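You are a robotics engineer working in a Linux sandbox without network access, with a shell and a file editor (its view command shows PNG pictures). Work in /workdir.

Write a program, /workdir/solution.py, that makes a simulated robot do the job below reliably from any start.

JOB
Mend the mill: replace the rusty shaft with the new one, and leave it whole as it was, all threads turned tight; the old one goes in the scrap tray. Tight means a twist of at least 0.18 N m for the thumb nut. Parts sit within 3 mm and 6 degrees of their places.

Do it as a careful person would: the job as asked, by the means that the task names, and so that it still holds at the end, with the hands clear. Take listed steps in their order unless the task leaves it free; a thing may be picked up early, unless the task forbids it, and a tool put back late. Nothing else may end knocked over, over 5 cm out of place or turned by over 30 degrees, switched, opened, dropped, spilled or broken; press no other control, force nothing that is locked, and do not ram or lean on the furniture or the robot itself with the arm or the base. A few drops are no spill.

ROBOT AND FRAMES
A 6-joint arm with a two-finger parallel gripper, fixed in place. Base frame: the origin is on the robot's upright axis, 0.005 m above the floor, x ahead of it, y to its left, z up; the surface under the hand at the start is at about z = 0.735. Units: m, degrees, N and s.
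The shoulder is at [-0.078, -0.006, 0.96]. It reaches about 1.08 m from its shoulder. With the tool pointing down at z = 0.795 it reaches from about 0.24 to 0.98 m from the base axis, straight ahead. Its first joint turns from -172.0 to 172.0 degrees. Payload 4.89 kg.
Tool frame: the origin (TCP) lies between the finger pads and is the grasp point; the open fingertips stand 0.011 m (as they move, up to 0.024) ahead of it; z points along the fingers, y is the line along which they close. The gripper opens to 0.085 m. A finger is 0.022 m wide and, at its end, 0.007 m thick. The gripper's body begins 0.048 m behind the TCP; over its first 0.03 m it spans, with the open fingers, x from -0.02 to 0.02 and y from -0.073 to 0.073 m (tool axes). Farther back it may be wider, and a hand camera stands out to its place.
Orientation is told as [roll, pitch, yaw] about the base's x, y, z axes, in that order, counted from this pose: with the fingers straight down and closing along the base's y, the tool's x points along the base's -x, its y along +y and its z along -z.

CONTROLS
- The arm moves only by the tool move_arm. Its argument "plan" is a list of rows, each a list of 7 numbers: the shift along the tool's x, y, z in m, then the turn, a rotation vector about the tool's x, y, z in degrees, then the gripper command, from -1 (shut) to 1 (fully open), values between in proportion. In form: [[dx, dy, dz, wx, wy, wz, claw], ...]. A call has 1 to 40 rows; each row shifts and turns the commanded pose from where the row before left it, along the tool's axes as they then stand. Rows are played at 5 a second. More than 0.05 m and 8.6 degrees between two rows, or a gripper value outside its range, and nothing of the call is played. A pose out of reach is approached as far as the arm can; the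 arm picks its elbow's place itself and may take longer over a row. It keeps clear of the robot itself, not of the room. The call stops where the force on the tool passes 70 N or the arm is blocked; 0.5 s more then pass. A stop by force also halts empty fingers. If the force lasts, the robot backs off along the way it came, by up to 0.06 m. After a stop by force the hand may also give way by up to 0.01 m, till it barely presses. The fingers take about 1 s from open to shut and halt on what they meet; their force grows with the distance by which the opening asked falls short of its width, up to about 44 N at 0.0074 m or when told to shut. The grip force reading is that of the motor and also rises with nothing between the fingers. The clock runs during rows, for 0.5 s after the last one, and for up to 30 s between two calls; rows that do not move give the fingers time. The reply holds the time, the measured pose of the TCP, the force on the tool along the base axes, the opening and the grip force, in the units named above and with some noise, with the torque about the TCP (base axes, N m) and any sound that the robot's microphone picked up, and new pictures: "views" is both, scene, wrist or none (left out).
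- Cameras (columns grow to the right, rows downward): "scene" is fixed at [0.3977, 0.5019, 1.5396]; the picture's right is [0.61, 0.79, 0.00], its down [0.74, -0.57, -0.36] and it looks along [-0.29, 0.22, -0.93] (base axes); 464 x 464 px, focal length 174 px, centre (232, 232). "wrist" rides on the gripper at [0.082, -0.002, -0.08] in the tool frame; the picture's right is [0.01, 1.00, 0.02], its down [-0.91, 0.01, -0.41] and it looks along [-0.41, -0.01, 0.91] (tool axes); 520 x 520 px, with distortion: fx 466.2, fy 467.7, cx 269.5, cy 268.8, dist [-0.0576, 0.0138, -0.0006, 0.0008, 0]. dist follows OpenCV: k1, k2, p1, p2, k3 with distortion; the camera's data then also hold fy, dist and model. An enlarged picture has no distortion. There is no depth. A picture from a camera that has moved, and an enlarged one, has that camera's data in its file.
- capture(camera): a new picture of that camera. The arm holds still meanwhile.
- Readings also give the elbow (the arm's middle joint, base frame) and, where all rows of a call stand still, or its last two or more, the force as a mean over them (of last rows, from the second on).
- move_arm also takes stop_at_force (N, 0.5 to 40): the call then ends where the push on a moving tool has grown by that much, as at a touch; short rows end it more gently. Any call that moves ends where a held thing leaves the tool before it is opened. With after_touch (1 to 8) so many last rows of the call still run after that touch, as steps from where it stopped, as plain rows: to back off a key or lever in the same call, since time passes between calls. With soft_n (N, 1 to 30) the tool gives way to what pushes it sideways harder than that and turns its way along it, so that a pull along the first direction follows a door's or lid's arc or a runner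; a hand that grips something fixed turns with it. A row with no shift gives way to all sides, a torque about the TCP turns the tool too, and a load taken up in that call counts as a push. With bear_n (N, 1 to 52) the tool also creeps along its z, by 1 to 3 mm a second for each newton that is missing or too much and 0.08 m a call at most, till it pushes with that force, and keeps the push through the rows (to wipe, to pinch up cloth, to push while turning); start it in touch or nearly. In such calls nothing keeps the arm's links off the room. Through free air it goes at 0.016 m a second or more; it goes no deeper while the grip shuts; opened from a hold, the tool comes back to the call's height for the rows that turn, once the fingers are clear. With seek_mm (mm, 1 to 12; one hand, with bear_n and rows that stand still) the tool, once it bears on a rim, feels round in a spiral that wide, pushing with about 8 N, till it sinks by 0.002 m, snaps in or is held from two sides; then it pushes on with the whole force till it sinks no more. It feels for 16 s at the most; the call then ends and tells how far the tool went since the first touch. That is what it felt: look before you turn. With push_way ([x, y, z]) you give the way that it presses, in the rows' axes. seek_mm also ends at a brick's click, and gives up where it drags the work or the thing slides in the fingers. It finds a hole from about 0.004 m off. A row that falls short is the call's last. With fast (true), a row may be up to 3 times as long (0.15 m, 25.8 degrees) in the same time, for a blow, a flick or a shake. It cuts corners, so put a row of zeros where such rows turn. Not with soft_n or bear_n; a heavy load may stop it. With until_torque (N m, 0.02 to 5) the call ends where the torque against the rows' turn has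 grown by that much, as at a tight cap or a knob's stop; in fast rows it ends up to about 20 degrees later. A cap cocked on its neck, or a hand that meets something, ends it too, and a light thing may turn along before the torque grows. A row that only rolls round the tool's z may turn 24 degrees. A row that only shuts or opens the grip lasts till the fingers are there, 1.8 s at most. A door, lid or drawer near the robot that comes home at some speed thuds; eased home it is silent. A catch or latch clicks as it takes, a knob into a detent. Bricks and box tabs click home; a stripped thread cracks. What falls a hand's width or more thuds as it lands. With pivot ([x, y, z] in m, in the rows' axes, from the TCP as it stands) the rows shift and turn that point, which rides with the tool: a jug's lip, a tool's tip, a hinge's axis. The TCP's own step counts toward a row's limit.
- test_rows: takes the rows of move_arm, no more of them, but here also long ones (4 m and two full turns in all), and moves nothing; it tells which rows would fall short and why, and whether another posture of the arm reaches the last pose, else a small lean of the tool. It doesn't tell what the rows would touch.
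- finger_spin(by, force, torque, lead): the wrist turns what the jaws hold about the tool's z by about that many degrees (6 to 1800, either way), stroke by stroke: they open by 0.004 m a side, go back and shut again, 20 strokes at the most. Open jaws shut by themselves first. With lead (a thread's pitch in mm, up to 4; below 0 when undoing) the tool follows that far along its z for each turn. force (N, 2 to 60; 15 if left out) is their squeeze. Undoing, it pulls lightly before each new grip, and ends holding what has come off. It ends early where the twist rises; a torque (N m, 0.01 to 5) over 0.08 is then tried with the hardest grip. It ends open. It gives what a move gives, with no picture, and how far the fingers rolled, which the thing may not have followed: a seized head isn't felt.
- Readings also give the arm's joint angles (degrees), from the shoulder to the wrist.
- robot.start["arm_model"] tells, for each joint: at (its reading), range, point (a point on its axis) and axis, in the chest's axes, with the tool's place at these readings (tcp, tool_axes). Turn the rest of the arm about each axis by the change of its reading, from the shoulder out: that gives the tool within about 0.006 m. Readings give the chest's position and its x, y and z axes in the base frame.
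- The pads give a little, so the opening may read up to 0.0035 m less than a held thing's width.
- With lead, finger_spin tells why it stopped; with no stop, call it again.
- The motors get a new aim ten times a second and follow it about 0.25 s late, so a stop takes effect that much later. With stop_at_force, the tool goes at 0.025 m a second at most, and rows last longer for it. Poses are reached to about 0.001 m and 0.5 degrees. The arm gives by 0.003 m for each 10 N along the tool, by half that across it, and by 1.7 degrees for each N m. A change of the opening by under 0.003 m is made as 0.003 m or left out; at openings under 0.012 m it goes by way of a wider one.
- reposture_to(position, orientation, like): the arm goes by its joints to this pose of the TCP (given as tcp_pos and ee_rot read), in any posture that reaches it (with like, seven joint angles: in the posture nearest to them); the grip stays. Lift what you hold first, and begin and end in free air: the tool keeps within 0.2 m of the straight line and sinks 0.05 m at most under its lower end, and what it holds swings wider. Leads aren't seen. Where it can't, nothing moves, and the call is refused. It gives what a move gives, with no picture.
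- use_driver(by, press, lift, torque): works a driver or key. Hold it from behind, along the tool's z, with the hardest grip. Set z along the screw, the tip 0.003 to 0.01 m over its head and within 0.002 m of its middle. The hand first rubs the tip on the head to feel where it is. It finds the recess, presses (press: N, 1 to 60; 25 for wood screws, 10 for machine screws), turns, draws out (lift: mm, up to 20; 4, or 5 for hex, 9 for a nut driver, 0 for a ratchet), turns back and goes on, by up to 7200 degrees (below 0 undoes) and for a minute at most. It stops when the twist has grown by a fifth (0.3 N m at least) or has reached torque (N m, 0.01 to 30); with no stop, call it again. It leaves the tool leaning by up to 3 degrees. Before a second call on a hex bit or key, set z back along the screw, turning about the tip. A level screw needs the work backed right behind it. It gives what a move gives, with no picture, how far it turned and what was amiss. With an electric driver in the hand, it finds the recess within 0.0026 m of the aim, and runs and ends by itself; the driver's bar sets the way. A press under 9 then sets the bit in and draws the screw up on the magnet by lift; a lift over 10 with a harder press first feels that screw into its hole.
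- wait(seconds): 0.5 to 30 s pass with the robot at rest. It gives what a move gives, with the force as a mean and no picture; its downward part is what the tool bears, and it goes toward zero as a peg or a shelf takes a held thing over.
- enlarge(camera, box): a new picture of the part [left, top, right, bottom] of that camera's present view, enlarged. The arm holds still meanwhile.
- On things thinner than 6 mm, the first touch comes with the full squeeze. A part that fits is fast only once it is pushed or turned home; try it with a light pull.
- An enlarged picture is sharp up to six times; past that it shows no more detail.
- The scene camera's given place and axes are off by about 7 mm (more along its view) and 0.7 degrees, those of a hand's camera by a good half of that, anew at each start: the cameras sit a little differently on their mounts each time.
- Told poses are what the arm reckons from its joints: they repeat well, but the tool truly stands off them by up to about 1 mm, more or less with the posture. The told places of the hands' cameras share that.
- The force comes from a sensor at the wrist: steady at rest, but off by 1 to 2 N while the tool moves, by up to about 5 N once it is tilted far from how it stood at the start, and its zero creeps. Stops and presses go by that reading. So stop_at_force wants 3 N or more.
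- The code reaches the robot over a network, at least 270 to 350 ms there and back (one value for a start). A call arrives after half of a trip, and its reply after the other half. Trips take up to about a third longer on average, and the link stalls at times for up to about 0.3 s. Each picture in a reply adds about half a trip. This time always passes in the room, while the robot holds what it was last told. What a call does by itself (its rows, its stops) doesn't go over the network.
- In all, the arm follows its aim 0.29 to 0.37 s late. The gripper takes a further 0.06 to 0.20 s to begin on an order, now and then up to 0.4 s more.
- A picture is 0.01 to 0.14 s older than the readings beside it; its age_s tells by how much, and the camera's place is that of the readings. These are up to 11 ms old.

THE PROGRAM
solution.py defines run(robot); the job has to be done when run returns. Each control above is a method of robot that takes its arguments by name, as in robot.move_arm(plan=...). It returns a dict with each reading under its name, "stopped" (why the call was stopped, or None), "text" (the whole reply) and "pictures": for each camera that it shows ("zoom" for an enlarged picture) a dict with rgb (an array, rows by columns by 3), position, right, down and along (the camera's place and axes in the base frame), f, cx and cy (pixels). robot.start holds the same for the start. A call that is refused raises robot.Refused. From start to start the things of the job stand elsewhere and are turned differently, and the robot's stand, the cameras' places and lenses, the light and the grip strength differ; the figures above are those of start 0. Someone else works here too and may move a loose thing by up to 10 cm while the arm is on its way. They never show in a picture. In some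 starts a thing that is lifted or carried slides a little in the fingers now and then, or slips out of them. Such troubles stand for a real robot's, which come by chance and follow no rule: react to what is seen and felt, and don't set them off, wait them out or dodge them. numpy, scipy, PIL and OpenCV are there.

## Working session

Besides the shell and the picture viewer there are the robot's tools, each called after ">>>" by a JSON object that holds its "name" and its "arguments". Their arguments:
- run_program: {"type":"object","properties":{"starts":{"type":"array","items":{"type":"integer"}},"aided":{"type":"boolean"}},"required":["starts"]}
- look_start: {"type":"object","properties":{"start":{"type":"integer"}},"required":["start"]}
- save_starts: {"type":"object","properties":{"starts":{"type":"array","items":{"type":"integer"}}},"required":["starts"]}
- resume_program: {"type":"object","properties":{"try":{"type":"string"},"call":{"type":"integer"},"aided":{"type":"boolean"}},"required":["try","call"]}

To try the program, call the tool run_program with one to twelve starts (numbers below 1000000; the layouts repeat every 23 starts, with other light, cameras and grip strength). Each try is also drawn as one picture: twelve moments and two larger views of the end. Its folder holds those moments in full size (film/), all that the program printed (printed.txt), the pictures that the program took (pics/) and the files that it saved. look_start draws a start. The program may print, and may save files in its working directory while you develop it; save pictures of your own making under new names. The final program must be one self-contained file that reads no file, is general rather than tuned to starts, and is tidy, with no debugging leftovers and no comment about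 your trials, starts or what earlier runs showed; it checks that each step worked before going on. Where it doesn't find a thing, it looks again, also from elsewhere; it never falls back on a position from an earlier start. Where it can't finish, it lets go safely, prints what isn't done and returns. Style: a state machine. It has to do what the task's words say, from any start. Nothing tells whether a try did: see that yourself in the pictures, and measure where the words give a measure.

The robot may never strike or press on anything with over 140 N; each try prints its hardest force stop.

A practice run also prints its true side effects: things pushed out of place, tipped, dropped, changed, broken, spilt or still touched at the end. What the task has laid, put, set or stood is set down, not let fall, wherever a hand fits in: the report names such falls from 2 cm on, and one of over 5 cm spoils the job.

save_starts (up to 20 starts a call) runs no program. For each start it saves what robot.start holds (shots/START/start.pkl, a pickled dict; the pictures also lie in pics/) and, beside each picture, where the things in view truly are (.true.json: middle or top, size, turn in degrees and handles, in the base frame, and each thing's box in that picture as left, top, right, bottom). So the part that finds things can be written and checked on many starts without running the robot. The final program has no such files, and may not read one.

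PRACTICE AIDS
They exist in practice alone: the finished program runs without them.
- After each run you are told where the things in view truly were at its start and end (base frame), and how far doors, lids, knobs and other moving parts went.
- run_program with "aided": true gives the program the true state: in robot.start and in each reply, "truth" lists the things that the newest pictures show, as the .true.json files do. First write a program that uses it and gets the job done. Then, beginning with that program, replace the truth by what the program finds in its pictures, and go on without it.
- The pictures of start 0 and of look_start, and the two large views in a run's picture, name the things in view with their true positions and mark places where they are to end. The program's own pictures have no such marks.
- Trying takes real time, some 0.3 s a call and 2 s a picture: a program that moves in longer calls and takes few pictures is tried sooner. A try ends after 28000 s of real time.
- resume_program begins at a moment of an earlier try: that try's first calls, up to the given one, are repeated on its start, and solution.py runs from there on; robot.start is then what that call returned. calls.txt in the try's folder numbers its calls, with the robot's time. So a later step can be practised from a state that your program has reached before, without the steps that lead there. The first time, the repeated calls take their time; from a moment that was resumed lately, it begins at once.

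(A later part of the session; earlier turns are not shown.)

```bash
cd /workdir && cat src/70_bench.py
```

```text
# ------------------------------------------------------------------------------------- bench

class Place(Enum):
    MILL = auto()
    TABLE = auto()
    TRAY = auto()
    HAND = auto()
    UNKNOWN = auto()


class Thing:
    """A loose thing, with where it was last seen and, for a part, its seat."""

    def __init__(self, name, kind, size, pose, place, seat=None):
        self.name, self.kind, self.size = name, kind, size
        self.pose, self.place, self.seat = pose, place, seat

    def body(self, pose=None):
        return self.kind.shape, scaled(self.pose if pose is None else pose, self.size)

    def skin(self, pose=None):
        shape, pose = self.body(pose)
        return apply(pose, shape.skin)

    def middle(self, pose=None):
        shape, pose = self.body(pose)
        return apply(pose, shape.middle)

    def resting(self, rotation, spot):
        """The pose with this rotation whose middle is over the spot and whose underside is on it."""
        return at(rotation, spot - np.append(self.middle(rotation)[:2], self.skin(rotation)[:, 2].min()))


def gap_to(points, bodies):
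    """Each point's distance from the nearest body."""
    return np.min([np.ones(len(points))] + [
        shape.distance(apply(inv(pose), points)) * np.linalg.norm(pose[:3, 0])
        for shape, pose in bodies], axis=0)


class Bench:
    """The mill and the things about it: where they are, and how the hand gets round them."""

    def __init__(self, arm, mill, size):
        self.arm, self.mill, self.size, self.table = arm, mill, size, mill[2, 3]
        seats = [mill @ shift(*np.multiply(seat, size)) for _, _, seat in STACK]
        self.parts = [Thing(name, kind, size, seat, Place.MILL, seat)
                      for (name, kind, _), seat in zip(STACK, seats)]
        self.new_shaft = Thing("new shaft", NEW_SHAFT_KIND, size, mill, Place.UNKNOWN, seats[0])
        self.tray = Thing("scrap tray", Kind(TRAY), MM, mill, Place.UNKNOWN)
        self.block = Thing("wooden block", Kind(BLOCK, spins=(0, 180), rests=[(90, 0, 0)]), size,
                           mill, Place.UNKNOWN)
        self.things = [*self.parts, self.new_shaft, self.tray, self.block]

    def bodies(self, but=None, places=(Place.MILL, Place.TABLE, Place.TRAY)):
        frame = [(FRAME, scaled(self.mill, self.size))] if Place.MILL in places else []
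        return frame + [thing.body() for thing in self.things
                        if thing is not but and thing.place in places]

    def on_table(self, point):
        return np.array([point[0], point[1], self.table])

    # getting about

    def strain(self, tool, width, bodies):
        """How awkward and cramped a pose of the hand is; infinite where it can't be taken."""
        points = apply(tool, hand_points(width))
        if points[:, 2].min() < self.table or not self.arm.reaches(shift(z=0.03) @ tool):
            return np.inf
        room = gap_to(np.vstack([points + rise * UP for rise in (0, 0.02, 0.045)]), bodies).min()
        if room < 0.001:
            return np.inf
        return abs(self.arm.polar(tool)[2]) / 90 + 4 * max(0.0, 1 - room / 0.02) ** 2

    def ceiling(self):
        """The height above everything that stands on the table."""
        return max(apply(pose, shape.skin)[:, 2].max() for shape, pose in self.bodies()) + 0.018

    def travel(self, goal, load=np.zeros((0, 3))):
        """Queues the way up, across and down to a pose; load is what is held, as tool points."""
        arm, ceiling = self.arm, self.ceiling()
        points = np.vstack([hand_points(0.02), load])
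        poses = [shift(z=max(0.0, ceiling - apply(pose, points)[:, 2].min())) @ pose
                 for pose in arm.arc(goal)]
        arm.line(poses[0], 0.03).pause(1)
        for pose in poses[1:]:
            arm.line(pose, 0.048)
        return arm.pause(1).line(goal, 0.03)

    def view(self, target, distance, swing=0.0, lean=0.0):
        """Looks at a point with the empty hand, from swing degrees off the arm's own direction."""
        arm = self.arm
        for extra, share in ((0, 1), (12, 1), (12, 0.6), (24, 0.4), (36, 0)):
            pose = arm.viewpoint(target, distance, arm.bearing(target) + share * swing, lean + extra)
            low = apply(pose, hand_points(0.02))[:, 2].min()
            pose = shift(z=max(0.0, self.ceiling() - low)) @ pose
            if arm.reaches(pose):
                break
        else:
            pose = arm.viewpoint(target, distance, arm.bearing(target), -25)
        return self.travel(pose).jaws(arm.OPEN).look()

    # finding things

    def refine(self, thing, pose, views, spread=(0.003, 0.003, 0, 0, 0, 4), blur=(3, 2, 1.5, 1, 1)):
        """The thing's pose fitted to the views; spread is along and about the base axes."""
        def moved(x):
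            return at(nudge(x) @ pose, pose[:3, 3] + x[:3])

        spread = np.multiply(spread, [1, 1, 1, 1, 1, thing.kind.spins != ROUND or 20 < tilt(pose) < 160])
        x, _ = fit(views, lambda x, _: [thing.body(moved(x))], spread, self.bodies(thing), blur)
        return moved(x)

    def belief(self, thing, pose, views):
        return odds(views, *thing.body(pose), self.bodies(thing))[0]

    def best_of(self, thing, poses, views, radius=0.016):
        """The pose near one of those given that suits the views best, and its odds."""
        bodies = self.bodies(thing)
        shifted = best_shifts(views, thing.kind.shape, [thing.body(pose)[1] for pose in poses],
                              bodies, radius, 4)
        found = [self.refine(thing, scaled(pose, 1 / thing.size), views) for pose in shifted]
        return max([(self.belief(thing, pose, views), pose) for pose in found],
                   key=lambda item: item[0], default=(-np.inf, None))

    def search(self, thing, views, radius):
        """The thing's likeliest pose on the table around its last place, and the odds for it."""
        kind, bodies, poses = thing.kind, self.bodies(thing), []
        for rest in [(0, 0, 0), *kind.rests]:
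            extent = np.ptp(thing.skin(turn(*rest)), axis=0)
            upright = kind.spins == ROUND and not 20 < tilt(turn(*rest)) < 160
            yaws = [0] if upright else range(0, 180 if kind.spins == (0, 180) else 360, 8)
            centre = self.on_table(thing.middle()) + min(0.02, extent[2] / 2) * UP
            spots = blobs(views, unlike_table, np.sqrt(extent[0] * extent[1]), centre, radius, bodies)
            poses += [thing.resting(turn(z=yaw) @ turn(*rest), self.on_table(spot))
                      for spot in itertools.islice(spots, 25 if upright else 4) for yaw in yaws]
            score, pose = self.best_of(thing, poses, views)
            log("   search", thing.name, rest, round(score), None if pose is None else pose[:3, 3])  #DEV
            poses = [] if pose is None else [pose]
            if score > 100:
                break
        return score, pose

    def find_tray(self, views, radius):
        """Fits the tray, whose size is not known, to the darkest patch; tells whether it is there."""
        tray, found = self.tray, []
        bodies = self.bodies(tray)
        centre = self.on_table(tray.middle()) + 0.017 * UP
        for spot in itertools.islice(blobs(views, dark, 0.12, centre, radius, bodies), 1):
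            grid = level_grid(spot, 0.13, 0.004)
            level = ndimage.uniform_filter(tint_map(views, dark, grid, bodies)[0], 3)
            patches, _ = ndimage.label(ndimage.binary_opening(level > level.max() / 2, iterations=5))
            cells = grid[patches == patches[len(grid) // 2, len(grid) // 2]]
            middle, sides, yaw = cv2.minAreaRect(cells[:, :2].astype(np.float32))
            start = shift(*middle, self.table) @ turn(z=yaw + 90 * (sides[1] > sides[0]))
            for stretch in itertools.product((-0.06, 0.06), (-0.08, 0.04), (-0.12, 0.02)):
                x, _ = fit(views, lambda x, _: [(TRAY, scaled(start @ nudge(x), MM * (1 + x[6:])))],
                           [0.01, 0.01, 0, 0, 0, 6, 0.06, 0.06, 0.08], bodies, (5, 4, 3, 2, 1.5),
                           np.append(np.zeros(6), stretch))
                pose, size = start @ nudge(x), MM * (1 + x[6:])
                found.append((odds(views, TRAY, scaled(pose, size), bodies)[0], pose, size))
        score, pose, size = max(found, key=lambda item: item[0], default=(0, None, None))
        log("   tray", round(score), None if pose is None else (pose[:3, 3], heading(pose[:, 0]), size * 1000))  #DEV
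        if score > 30:
            tray.pose, tray.size, tray.place = pose, size, Place.TABLE
        return score > 30

    def search_views(self, centre):
        """Yields growing lists of views of the table: of a spot, and then of all around it."""
        centre, views = self.on_table(centre), []
        around = turn(z=self.arm.bearing(centre))
        for offset, swings in (((0, 0), (-40, 40)), ((-0.16, 0), (0,)), ((0, -0.2), (0, 60)),
                               ((0, 0.2), (0, -60)), ((0.16, 0), (-70, 70)), ((-0.16, -0.25), (0,)),
                               ((-0.16, 0.25), (0,))):
            target = centre + apply(around, [*offset, 0.02])
            views = views + [self.view(target, 0.42, swing) for swing in swings]
            yield views

    def look_closely(self, thing, pose):
        """Two near views of a thing, from sides where nothing hides it."""
        arm, middle, bodies = self.arm, thing.middle(pose), self.bodies(thing)

        def shown(swing):
            eye = (arm.viewpoint(middle, 0.3, arm.bearing(middle) + swing, 10) @ arm.first.told)[:3, 3]
            points = thing.skin(pose)[::5]
            return np.mean(~np.any([shape.hides(apply(inv(place), points), apply(inv(place), eye))
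                                    for shape, place in bodies], axis=0)) - abs(swing) / 400

        return [self.view(middle, 0.3, max((side * swing for swing in (30, 55, 80)), key=shown), 10)
                for side in (-1, 1)]

    def confirm(self, thing, pose):
        """Looks closely at a pose; if the thing is there, notes it."""
        views = self.look_closely(thing, pose)
        score, pose = self.best_of(thing, [pose], views, 0.01)
        log("   confirm", thing.name, round(score), pose[:3, 3])  #DEV
        if score > 20:
            thing.pose, thing.place = pose, Place.TABLE
        return score > 20

    def hunt(self, thing):
        """Searches the table for a thing, farther and farther from its last place."""
        thing.place = Place.UNKNOWN
        for views in self.search_views(thing.middle()):
            radius = min(0.45, 0.06 + 0.06 * len(views))
            if thing is self.tray:
                if self.find_tray(views, radius + 0.2):
                    return True
                continue
            score, pose = self.search(thing, views, radius)
            if score > 15 and self.confirm(thing, pose):
                return True
        return False

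    def bare(self, views, centre, radius, bodies):
        """A grid on the table, and each point's distance from what isn't seen to be bare table."""
        cell = 0.005
        grid = level_grid(self.on_table(centre), radius, cell)
        level, count = tint_map(views, unlike_table, grid + 0.008 * UP, bodies)
        taken = (ndimage.gaussian_filter(level, 1.2) > 0.55) | (count == 0)
        return grid, cell * ndimage.distance_transform_edt(np.pad(~taken, 1))[1:-1, 1:-1]
```

```bash
cd /workdir && cat src/80_job.py
```

```text
# --------------------------------------------------------------------------------------- job

TABLE_GUESS = 0.735   # the table's rough height (m)
PITCH = 0.88          # the studs' thread (mm)
STROKE = 330.0        # how far the wrist turns a nut in one grip (degrees)
SNUG = 0.11           # the twist at which a nut has met the bar (N m)
TIGHT = 0.28          # the twist that the nuts are done up to (N m)


class State(Enum):
    FIND_MILL = auto()
    SURVEY = auto()
    CHOOSE = auto()
    LOCATE = auto()
    GRASP = auto()
    UNSCREW = auto()
    LIFT = auto()
    PARK = auto()
    SCRAP = auto()
    SEAT = auto()
    SCREW = auto()
    TIGHTEN = auto()
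    INSPECT = auto()
    RECOVER = auto()
    GIVE_UP = auto()
    WITHDRAW = auto()
    DONE = auto()


class Hopeless(Exception):
    """The job can't be finished."""


class Job:
    """The state machine. Each state is the method of its name and returns the next state."""

    def __init__(self, robot):
        self.robot, self.arm = robot, Arm(robot)
        self.bench = None
        self.views = []           # of the table, before anything was moved
        self.part = None          # the part being worked on
        self.hold = None          # the grasp on it
        self.grip = None          # its pose in the tool frame while it is held
        self.target = None        # where it enters the mill
        self.threaded = set()     # the nuts that are on their threads
        self.tight = False
        self.tries = Counter()

    def run(self):
        state = State.FIND_MILL
        while state is not State.DONE:
            log(state.name, self.part.name if self.part else "", "t", self.arm.reply["time_s"], "call", self.robot.calls); checkpoint(self, state)  #DEV
            try:
                state = getattr(self, state.name.lower())()
            except (Trouble, Hopeless, self.robot.Refused) as trouble:
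                print(f"{state.name.lower()}: {trouble}")
                log("!! TROUBLE", repr(trouble))  #DEV
                if state in (State.GIVE_UP, State.WITHDRAW):
                    state = State.WITHDRAW if state is State.GIVE_UP else State.DONE
                elif isinstance(trouble, Hopeless) or not self.bench:
                    state = State.GIVE_UP
                else:
                    state = State.RECOVER

    def attempt(self, what, limit):
        self.tries[what] += 1
        if self.tries[what] > limit:
            raise Hopeless(f"could not {what}")

    # finding the mill and what lies about it

    def find_mill(self):
        arm = self.arm
        bearings = list(range(-105, 106, 26))
        while bearings:
            here = arm.polar(arm.pose)[0]
            bearing = min(bearings, key=lambda angle: abs(angle - here) + abs(angle - self.first_bearing()) * 2)
            bearings.remove(bearing)
            pose = shift(*arm.shoulder[:2], TABLE_GUESS + 0.4) @ turn(z=bearing) @ shift(0.55) @ down(0, 8)
            self.swing_to(pose)
            guess = self.spot_mill(self.views[-1:])
            if guess is not None and self.measure_mill(guess):
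                self.threaded = set(self.nuts())
                return State.SURVEY
        raise Hopeless("the mill is nowhere to be seen")

    def first_bearing(self):
        return self.arm.polar(self.arm.first.tool)[0]

    def swing_to(self, pose):
        for step in self.arm.arc(pose)[1:]:
            self.arm.line(step, 0.048)
        self.views.append(self.arm.jaws(self.arm.OPEN).look())

    def spot_mill(self, views):
        """The mill's rough pose, found by its green plate, or None."""
        spots = blobs(views, green, 0.13, np.append(self.arm.shoulder[:2], TABLE_GUESS + 0.074), 1.05, [])
        poses = [scaled(shift(*spot[:2], TABLE_GUESS) @ turn(z=yaw), MM)
                 for spot in itertools.islice(spots, 10) for yaw in range(0, 180, 6)]
        found = []
        for pose, flip in itertools.product(best_shifts(views, FRAME, poses, [], 0.025, 6), (0, 180)):
            start = scaled(pose, 1 / MM) @ turn(z=flip)
            x, _ = fit(views, lambda x, _: whole_mill(scaled(start @ nudge(x), MM * (1 + x[6]))),
                       [0.01, 0.01, 0.005, 0, 0, 4, 0.04], blur=(8, 6, 4, 3, 2, 2))
            bodies = whole_mill(scaled(start @ nudge(x), MM * (1 + x[6])))
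            found.append((sum(odds(views, *body, bodies)[0] for body in bodies), start @ nudge(x)))
        score, pose = max(found, key=lambda item: item[0], default=(0, None))
        log("   mill odds", round(score))  #DEV
        return pose if score > 100 else None

    def measure_mill(self, guess):
        """Fits the mill's pose and size and the camera's mount to views from several sides."""
        arm, heart = self.arm, guess[:3, 3] + 0.12 * UP
        bearing = arm.bearing(heart)
        for distance, swing, lean in ((0.26, -75, 0), (0.27, 0, 35), (0.24, 0, 0), (0.26, 75, 0)):
            self.swing_to(shift(z=0.02 * (lean > 0)) @ arm.viewpoint(heart, distance, bearing + swing, lean))
        for side in (0.12, -0.16):
            target = guess[:3, 3] + apply(turn(z=bearing), [-0.1, side, 0])
            self.swing_to(arm.viewpoint(target, 0.5, arm.bearing(target), 0))

        def model(x, view):
            view.remount(nudge(x[7:]))
            return whole_mill(scaled(guess @ nudge(x), MM * (1 + x[6])))

        spread = [0.01, 0.01, 0.01, 0, 0, 3, 0.04, 0.005, 0.004, 0.008, 0.6, 0.6, 0.6]
        x, _ = fit(self.views[-7:], model, spread, blur=(14, 10, 8, 6, 5, 4, 3, 2, 1.5, 1))
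        x, support = fit(self.views[-7:], lambda x, view: model(x, view) + view.hand(), spread,
                         blur=(1.5, 1, 1), start=x)
        log("   mill", round(support, 2), (guess @ nudge(x))[:3, 3], heading((guess @ nudge(x))[:, 0]), "k", x[6], "mount", x[7:10] * 1000, x[10:], "moved", x[:3] * 1000)  #DEV
        if support < 0.58:
            return False
        arm.mount = nudge(x[7:])
        for view in self.views:
            view.remount(arm.mount)
        self.bench = Bench(arm, guess @ nudge(x), MM * (1 + x[6]))
        return True

    def survey(self):
        bench = self.bench
        if not (bench.find_tray(self.views, 0.6) or bench.hunt(bench.tray)):
            raise Hopeless("the scrap tray is nowhere to be seen")
        for thing in (bench.new_shaft, bench.block):
            score, pose = bench.search(thing, self.views, 0.4)
            if score > 40:
                thing.pose, thing.place = pose, Place.TABLE
        if bench.new_shaft.place is Place.UNKNOWN and not bench.hunt(bench.new_shaft):
            raise Hopeless("the new shaft is nowhere to be seen")
        return State.CHOOSE

    # the order of work

    def nuts(self):
        return [part for part in self.bench.parts if part.kind is NUT_KIND]

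    def missing(self):
        """The parts that the mended mill still lacks, from the bottom up."""
        return [part for part in [self.bench.new_shaft, *self.bench.parts[1:]]
                if part.place is not Place.MILL]

    def building(self):
        return self.bench.parts[0].place is Place.TRAY

    def choose(self):
        rusty = self.bench.parts[0]
        if not self.building():
            self.part = [rusty, *(part for part in self.bench.parts if part.place is Place.MILL)][-1]
        elif len(self.threaded) == 2 and not self.tight:
            return State.TIGHTEN
        elif self.missing():
            self.part = self.missing()[0]
        else:
            return State.INSPECT
        return State.LOCATE

    def locate(self):
        """With the hand still empty, looks at the part and at where it is to go."""
        bench, part = self.bench, self.part
        self.attempt(f"{'fit' if self.building() else 'take out'} the {part.name}", 8)
        if self.building():
            self.target = self.way_in(part)
        elif part is bench.parts[0] and not bench.hunt(bench.tray):
            raise Hopeless("the scrap tray is nowhere to be seen")
        if part.place is Place.TABLE and part is bench.new_shaft and not bench.confirm(part, part.pose):
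            part.place = Place.UNKNOWN
        if part.place is Place.UNKNOWN and not bench.hunt(part):
            raise Hopeless(f"the {part.name} is nowhere to be seen")
        return State.GRASP

    def way_in(self, part):
        """The part's seat, moved over to the shaft's square end if the part is threaded on that."""
        bench, shaft = self.bench, self.bench.new_shaft
        if part.kind not in (BAR_KIND, COLLAR_KIND, CRANK_KIND):
            return part.seat
        top, views = apply(shaft.body(shaft.seat)[1], SQUARE_END.middle), []
        for swing in (-35, 35):
            bench.view(top, 0.17, swing, 5)
            views.append(self.arm.zoom(top, 0.04))
        end, bodies = Thing("square end", Kind(SQUARE_END), shaft.size, shaft.seat, Place.MILL), bench.bodies(shaft)
        poses = [end.body(shaft.seat @ turn(z=yaw))[1] for yaw in range(-45, 45, 5)]
        start = scaled(best_shifts(views, SQUARE_END, poses, bodies, 0.0028, 1)[0], 1 / end.size)
        x, support = fit(views, lambda x, _: [end.body(start @ nudge(x))],
                         [0.001, 0.001, 0.0005, 0, 0, 4], bodies, (3, 2, 2, 1.5))
        off = inv(shaft.seat) @ start @ nudge(x)
        log("   square", round(support, 2), off[:3, 3] * 1000, heading(off[:, 0])); truth(self, shaft, start @ nudge(x)); show(views, [end.body(start @ nudge(x))], "square")  #DEV
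        if support < 0.35:
            raise Trouble("the shaft's end is not where it should be")
        twist = wrap(heading(off[:, 0]), 90) if part.kind is CRANK_KIND else 0
        return part.seat @ shift(*off[:2, 3]) @ turn(z=twist)

    # taking a part

    def plan_grasp(self, part):
        """The easiest grasp on a part, and the part's pose as that grasp has it."""
        bench, options = self.bench, []
        in_mill = part.place is Place.MILL
        loose = bench.bodies(part, [Place.TABLE])
        for rank, hold in enumerate(part.kind.grasps):
            tool, gap = hold.tool(part.size), hold.gap * MM
            for spin in part.kind.mill_spins if in_mill else part.kind.spins:
                pose = (at(part.seat, part.pose[:3, 3]) if in_mill else part.pose) @ turn(z=spin)
                cost = bench.strain(pose @ tool, gap, loose if in_mill else bench.bodies(part))
                cost += 0.4 * rank + in_mill * abs(spin - part.kind.mill_spins[0]) / 30
                options.append((cost, hold, pose))
        cost, hold, pose = min(options, key=lambda option: option[0])
        log("   plan", round(cost, 2), hold, "rel yaw", round(self.arm.polar(pose @ hold.tool(part.size))[2]))  #DEV
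        if np.isinf(cost):
            raise Hopeless(f"the hand can't get at the {part.name}")
        return hold, pose

    def grasp(self):
        arm, bench, part = self.arm, self.bench, self.part
        self.hold, pose = self.plan_grasp(part)
        tool = self.hold.tool(part.size)
        tips = apply(pose @ tool, hand_points(self.hold.gap * MM)[:6])[:, 2].min()
        hover = max(0.045, part.skin()[:, 2].max() + 0.02 - tips)
        view = bench.travel(shift(z=hover) @ pose @ tool).jaws(max(0.05, self.hold.gap * MM)).look()
        score, seen = bench.best_of(part, [pose], [view], 0.002 if part.place is Place.MILL else 0.006)
        log("   seen", round(score), (seen - pose)[:3, 3] * 1000, rotvec(inv(pose) @ seen)); truth(self, part, seen); show([view], [part.body(seen)], "seen", bench.bodies(part))  #DEV
        if part.place is Place.TABLE and score < 5:
            part.place = Place.UNKNOWN
            return State.LOCATE
        part.pose = seen if score >= 5 and part not in self.threaded else pose
        arm.jaws(self.hold.gap * MM).line(shift(z=hover - 0.012) @ part.pose @ tool).pause().play()
        arm.trim()
        goal = (part.pose @ tool)[2, 3]
        if arm.lower(goal, 5.0, 0.004) and arm.pose[2, 3] > goal + 0.002:
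            raise Trouble(f"the fingers met something on their way to the {part.name}")
        return State.UNSCREW if part in self.threaded else State.LIFT

    def regrip_nut(self, wrist):
        """Opens, rolls the wrist to an angle and shuts on the nut again."""
        arm = self.arm
        arm.held_width = None
        arm.jaws(NUT_KIND.grasps[0].gap * MM).roll(wrist - arm.wrist).pause().jaws(0).play()
        if abs(arm.width - NUT_KIND.grasps[0].width * self.bench.size) > 0.003:
            raise Trouble("there is no nut between the fingers")

    def on_thread(self):
        """Pulls lightly on the gripped nut; tells whether its thread holds it."""
        arm = self.arm
        arm.pause(3).play()
        z, force = arm.pose[2, 3], arm.reply["mean force"][2]
        arm.rise(0.004, 0.002).pause(4).play()
        risen, pull = arm.pose[2, 3] - z, force - arm.reply["mean force"][2]
        log("   pull", round(risen * 1000, 1), round(pull, 1), force, "err", round((z - arm.aim[2, 3] + .004) * 1000, 1))  #DEV
        held = arm.aim[2, 3] - arm.pose[2, 3] > 0.0012 and pull > 3
        arm.rise(-0.004).play()
        return held

    def unscrew(self):
        arm, nut = self.arm, self.part
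        for stroke in range(12):
            self.regrip_nut(STROKE / 2)
            arm.roll(-STROKE, -PITCH * MM * STROKE / 360).play()
            log("   undo", arm.reply["torque"], arm.reply["wrist_force"], arm.pose[2, 3])  #DEV
            if stroke >= 3 and not self.on_thread():
                self.threaded.discard(nut)
                self.regrip_nut(0)
                nut.pose = arm.pose @ inv(self.hold.tool(nut.size))
                return State.LIFT
        raise Trouble(f"the {nut.name} does not come off")

    def lift(self):
        arm, bench, part = self.arm, self.bench, self.part
        view = arm.jaws(0).look()
        if abs(arm.width - self.hold.width * part.size) > min(0.004, 0.6 * self.hold.width * MM):
            raise Trouble(f"the fingers missed the {part.name}")
        seen = bench.refine(part, part.pose, [view], (0.001, 0.001, 0, 0, 0, 2))
        log("   gripped", arm.width, (seen - part.pose)[:3, 3] * 1000); truth(self, part, seen)  #DEV
        self.grip = inv(arm.pose) @ seen
        height = part.kind.entry * part.size + 0.006 if part.place is Place.MILL else 0.012
        part.place, arm.held_width = Place.HAND, arm.width
        if arm.rise(height, 0.005).play(stop_at_force=15):
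            raise Trouble(f"the {part.name} is stuck")
        self.see_grip()
        if self.building():
            return State.SEAT
        return State.SCRAP if part is bench.parts[0] else State.PARK

    def see_grip(self):
        """Plays the queued rows, and sees how the part then sits in the fingers."""
        arm, bench, part = self.arm, self.bench, self.part
        view = arm.look()
        pads = arm.pose @ shift(z=finger_reach(arm.width) - 0.008)
        start = inv(pads) @ arm.pose @ self.grip
        x, support = fit([view], lambda x, _: [part.body(pads @ nudge(x) @ start)],
                         [0.002, 0.001, 0.002, 1.5, 5, 1.5], bench.bodies(part), (6, 4, 3, 2, 1.5, 1.5))
        log("   grip", round(support, 2), x[:3] * 1000, x[3:], "odds", round(bench.belief(part, arm.pose @ self.grip, [view])), round(bench.belief(part, pads @ nudge(x) @ start, [view])), "w", arm.width)  #DEV
        part.pose = pads @ nudge(x) @ start
        truth(self, part, part.pose); show([view], [part.body()], "grip", bench.bodies(part))  #DEV
        self.grip = inv(arm.pose) @ part.pose
        return view

    def carry(self, pose):
        """Queues the way that takes the held part to a pose."""
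        self.bench.travel(pose @ inv(self.grip), self.part.skin(self.grip))

    def steer(self, pose, step=0.02):
        """Queues a straight move of the held part to a pose."""
        return self.arm.line(pose @ inv(self.grip), step)

    def release(self, place):
        arm, part = self.arm, self.part
        part.pose, part.place, arm.held_width = arm.pose @ self.grip, place, None
        arm.jaws(self.hold.gap * MM).pause().rise(0.02, 0.01).rise(0.025).play()

    # putting a part down

    def set_down(self, pose, place):
        """Sets the held part down at a pose; tells whether it came to rest there."""
        arm = self.arm
        self.steer(shift(z=0.012) @ pose, 0.025)
        self.see_grip()
        self.steer(shift(z=0.006) @ pose).play()
        goal = (pose @ inv(self.grip))[2, 3]
        arm.lower(goal - 0.008)
        log("   set down at", round((arm.pose[2, 3] - goal) * 1000, 1))  #DEV
        if arm.pose[2, 3] > goal + 0.006:
            return False
        self.release(place)
        return True

    def parking(self, part):
        """Yields poses for the held part on bare table, those near the mill's front first."""
        arm, bench = self.arm, self.bench
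        bodies = bench.bodies(part)
        grid, room = bench.bare(self.views, bench.mill[:3, 3], 0.36, whole_mill(scaled(bench.mill, bench.size)))
        front = bench.mill[:3, 3] - apply(turn(z=arm.bearing(bench.mill[:3, 3])), [0.14, 0, 0])
        spots = grid[::3, ::3][room[::3, ::3] > 0.04]
        for spot in spots[np.argsort(np.linalg.norm(spots - front, axis=1))]:
            pose = part.resting(turn(z=heading(part.pose[:, 1]) - 90), spot)
            skin = part.skin(pose)
            cells = np.round((skin[:, :2] - grid[0, 0, :2]) / 0.005).astype(int).clip(0, len(room) - 1)
            tool = pose @ inv(self.grip)
            if (room[cells[:, 0], cells[:, 1]].min() > 0.03 and gap_to(skin, bodies).min() > 0.04
                    and arm.reaches(tool)
                    and gap_to(apply(tool, hand_points(self.hold.gap * MM)), bodies).min() > 0.025):
                yield pose

    def park(self):
        bench, part = self.bench, self.part
        pose = next(self.parking(part), None)
        if pose is None:
            raise Hopeless(f"there is no room to put the {part.name} down")
        self.carry(shift(z=0.09) @ pose)
        self.see_grip()
        if not self.set_down(pose, Place.TABLE):
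            raise Trouble(f"something is under the {part.name}")
        view = self.arm.look()
        score, part.pose = bench.best_of(part, [pose], [view], 0.006)
        log("   parked", round(score), (part.pose - pose)[:3, 3] * 1000); truth(self, part, part.pose)  #DEV
        return State.CHOOSE

    def scrap(self):
        bench, shaft, tray = self.bench, self.part, self.bench.tray
        lying = turn(*shaft.kind.rests[0])
        poses = [shaft.resting(turn(z=heading(tray.pose[:, 0]) + yaw) @ lying, tray.pose[:3, 3] + 0.003 * UP)
                 for yaw in (0, 180, 15, -15, 165, 195)]
        costs = [bench.strain(shift(z=0.005) @ pose @ inv(self.grip), self.hold.gap * MM,
                              bench.bodies(tray)) + 0.1 * rank for rank, pose in enumerate(poses)]
        log("   scrap", np.round(costs, 2))  #DEV
        if np.isinf(min(costs)):
            raise Hopeless("the hand can't get at the scrap tray")
        pose = poses[int(np.argmin(costs))]
        self.carry(shift(z=0.09) @ pose)
        self.see_grip()
        if not self.set_down(pose, Place.TRAY):
            raise Trouble("the rusty shaft does not reach the tray's floor")
        self.arm.look(); truth(self, shaft, shaft.pose)  #DEV
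        survey_parts(self)  #DEV
        return State.CHOOSE

    def push_to(self, pose):
        """Feels the held part down to a pose, seeking its hole where it catches."""
        arm = self.arm
        goal = (pose @ inv(self.grip))[2, 3]
        for _ in range(3):
            if not arm.lower(goal - 0.002) or arm.pose[2, 3] < goal + 0.002:
                log("   down", round((arm.pose[2, 3] - goal) * 1000, 1))  #DEV
                return True
            caught = arm.pose[2, 3]
            log("   CAUGHT", round((caught - goal) * 1000, 1))  #DEV
            if self.part.kind is HOPPER_KIND:
                break
            arm.pause(3).play(bear_n=6, seek_mm=3)
            log("   seek", arm.reply.get("the tool went since the first touch"), arm.reply["time_s"])  #DEV
            arm.aim = arm.pose
            if arm.pose[2, 3] > caught - 0.0015:
                break
        return arm.pose[2, 3] < goal + 0.002

    def seat(self):
        arm, bench, part = self.arm, self.bench, self.part
        self.attempt(f"seat the {part.name}", 8)
        spin = turn(z=min(part.kind.mill_spins, key=lambda spin: abs(spin - part.kind.mill_spins[0]) / 30 + bench.strain(
            self.target @ turn(z=spin) @ inv(self.grip), self.hold.gap * MM,
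            bench.bodies(part, [Place.TABLE]))))
        target, entry = self.target @ spin, part.kind.entry * part.size
        above = bench.ceiling() - target[2, 3]
        self.carry(shift(z=above) @ target)
        if above > entry + 0.045:
            self.see_grip()
            self.steer(shift(z=above) @ target).pause(1)
        self.steer(shift(z=entry + 0.01) @ target)
        self.see_grip()
        self.steer(shift(z=entry + 0.004) @ target).pause().play()
        arm.trim()
        if part.kind is BAR_KIND:
            seated = self.push_to(shift(z=entry - 0.007) @ target)
            if seated:
                self.steer(shift(z=entry - 0.01) @ part.seat).pause().play()
                seated = self.push_to(part.seat)
        else:
            seated = self.push_to(shift(z=0.005 * (part.kind is NUT_KIND)) @ target)
        if not seated:
            arm.rise(entry, 0.005).play()
            return State.SEAT
        if part.kind is NUT_KIND:
            return State.SCREW
        if part.kind is CRANK_KIND:
            now = arm.pose @ self.grip
            self.steer(at(part.seat, now[:3, 3])).pause().play()
            log("   crank turned", arm.reply["torque"], arm.reply["wrist_force"])  #DEV
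        self.release(Place.MILL)
        self.arm.look(); truth(self, part, part.seat)  #DEV
        return State.CHOOSE

    # the nuts

    def screw(self):
        """Starts the nut on its thread and runs it down to a little short of the bar."""
        arm, nut = self.arm, self.part
        start = STROKE / 2 - arm.wrist
        arm.roll(start, 0.001).play()
        nut.place = Place.MILL
        for _ in range(5):
            self.regrip_nut(-STROKE / 2)
            stopped = arm.roll(STROKE, PITCH * MM * STROKE / 360).play(until_torque=SNUG + 0.03)
            log("   run", stopped, arm.reply["torque"], arm.reply["wrist_force"], arm.pose[2, 3], "from", round(start))  #DEV
        if not self.on_thread():
            raise Trouble(f"the {nut.name} has not taken its thread")
        self.threaded.add(nut)
        self.release(Place.MILL)
        arm.roll(-arm.wrist).play()
        return State.CHOOSE

    def nut_gaps(self):
        """How far each nut is seen to stand over its seat."""
        bench, gaps = self.bench, {}
        for nut in self.nuts():
            bench.view(nut.middle(nut.seat), 0.2, 0, 30)
            view = self.arm.zoom(nut.middle(nut.seat), 0.05)
            nut.pose = bench.refine(nut, shift(z=0.001) @ nut.seat, [view], (1e-4, 1e-4, 0.002, 0, 0, 0), (5, 3, 2, 1.5))
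            gaps[nut] = nut.pose[2, 3] - nut.seat[2, 3]
            log("   gap", nut.name, round(gaps[nut] * 1000, 2)); truth(self, nut, nut.pose); show([view], [nut.body()], "gap")  #DEV
        return gaps

    def to_nut(self, nut):
        arm, hold = self.arm, NUT_KIND.grasps[0]
        tool = nut.seat @ shift(z=0.0005) @ turn(z=90) @ hold.tool(nut.size)
        arm.jaws(hold.gap * MM)
        self.bench.travel(shift(z=0.015) @ tool).pause().play()
        arm.trim()
        if arm.lower(tool[2, 3], 5.0, 0.004):
            raise Trouble(f"the fingers met something on their way to the {nut.name}")

    def leave_nut(self):
        self.arm.jaws(NUT_KIND.grasps[0].gap * MM).pause(1).rise(0.02).roll(-self.arm.wrist).play()

    def tighten(self):
        """Brings the nuts down in turn, so that the bar stays level, until neither gives."""
        arm, nuts = self.arm, self.nuts()
        self.attempt("tighten the nuts", 3)
        gaps = self.nut_gaps()
        lead = (gaps[nuts[0]] - gaps[nuts[1]]) / (PITCH * MM) * 360
        order = nuts if lead > 0 else nuts[::-1]
        angle, firm, snug = min(abs(lead) + 70, STROKE), 0, False
        for nut in order * 10:
            self.to_nut(nut)
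            if snug:
                arm.reply = self.robot.finger_spin(by=100, lead=PITCH, force=30, torque=TIGHT)
                arm.aim = arm.pose
                stopped = "torque asked for" in (arm.reply["stopped"] or "")
                log("   spin", nut.name, arm.reply["stopped"], arm.reply["fingers rolled"], arm.reply["time_s"])  #DEV
                firm = (firm + 1 if arm.reply["fingers rolled"] < 15 else 1) if stopped else 0
            else:
                self.regrip_nut(-angle / 2)
                snug = arm.roll(angle, PITCH * MM * angle / 360).play(until_torque=SNUG)
                log("   snug", nut.name, snug, round(arm.wrist + angle / 2), arm.reply["torque"], arm.reply["wrist_force"])  #DEV
                angle = 140
            self.leave_nut()
            self.arm.look(); truth(self, nut, nut.seat); truth(self, self.bench.parts[3], self.bench.parts[3].seat)  #DEV
            if firm == 3:
                self.tight = True
                return State.CHOOSE
        raise Trouble("the nuts do not come tight")

    # ending

    def inspect(self):
        return State.WITHDRAW

    def recover(self):
        self.attempt("get over its troubles", 12)
        self.arm.rows, self.arm.held_width = [], None
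        self.arm.look(); truth(self, self.part, self.part.pose)  #DEV
        return State.GIVE_UP

    def give_up(self):
        print("Not done.")
        return State.WITHDRAW

    def withdraw(self):
        arm = self.arm
        arm.rows, arm.held_width = [], None
        arm.rise(max(0.0, TABLE_GUESS + 0.33 - arm.aim[2, 3])).pause().play()
        return State.DONE


def run(robot):
    robot = Spy(robot)  #DEV
    Job(robot).run()
```

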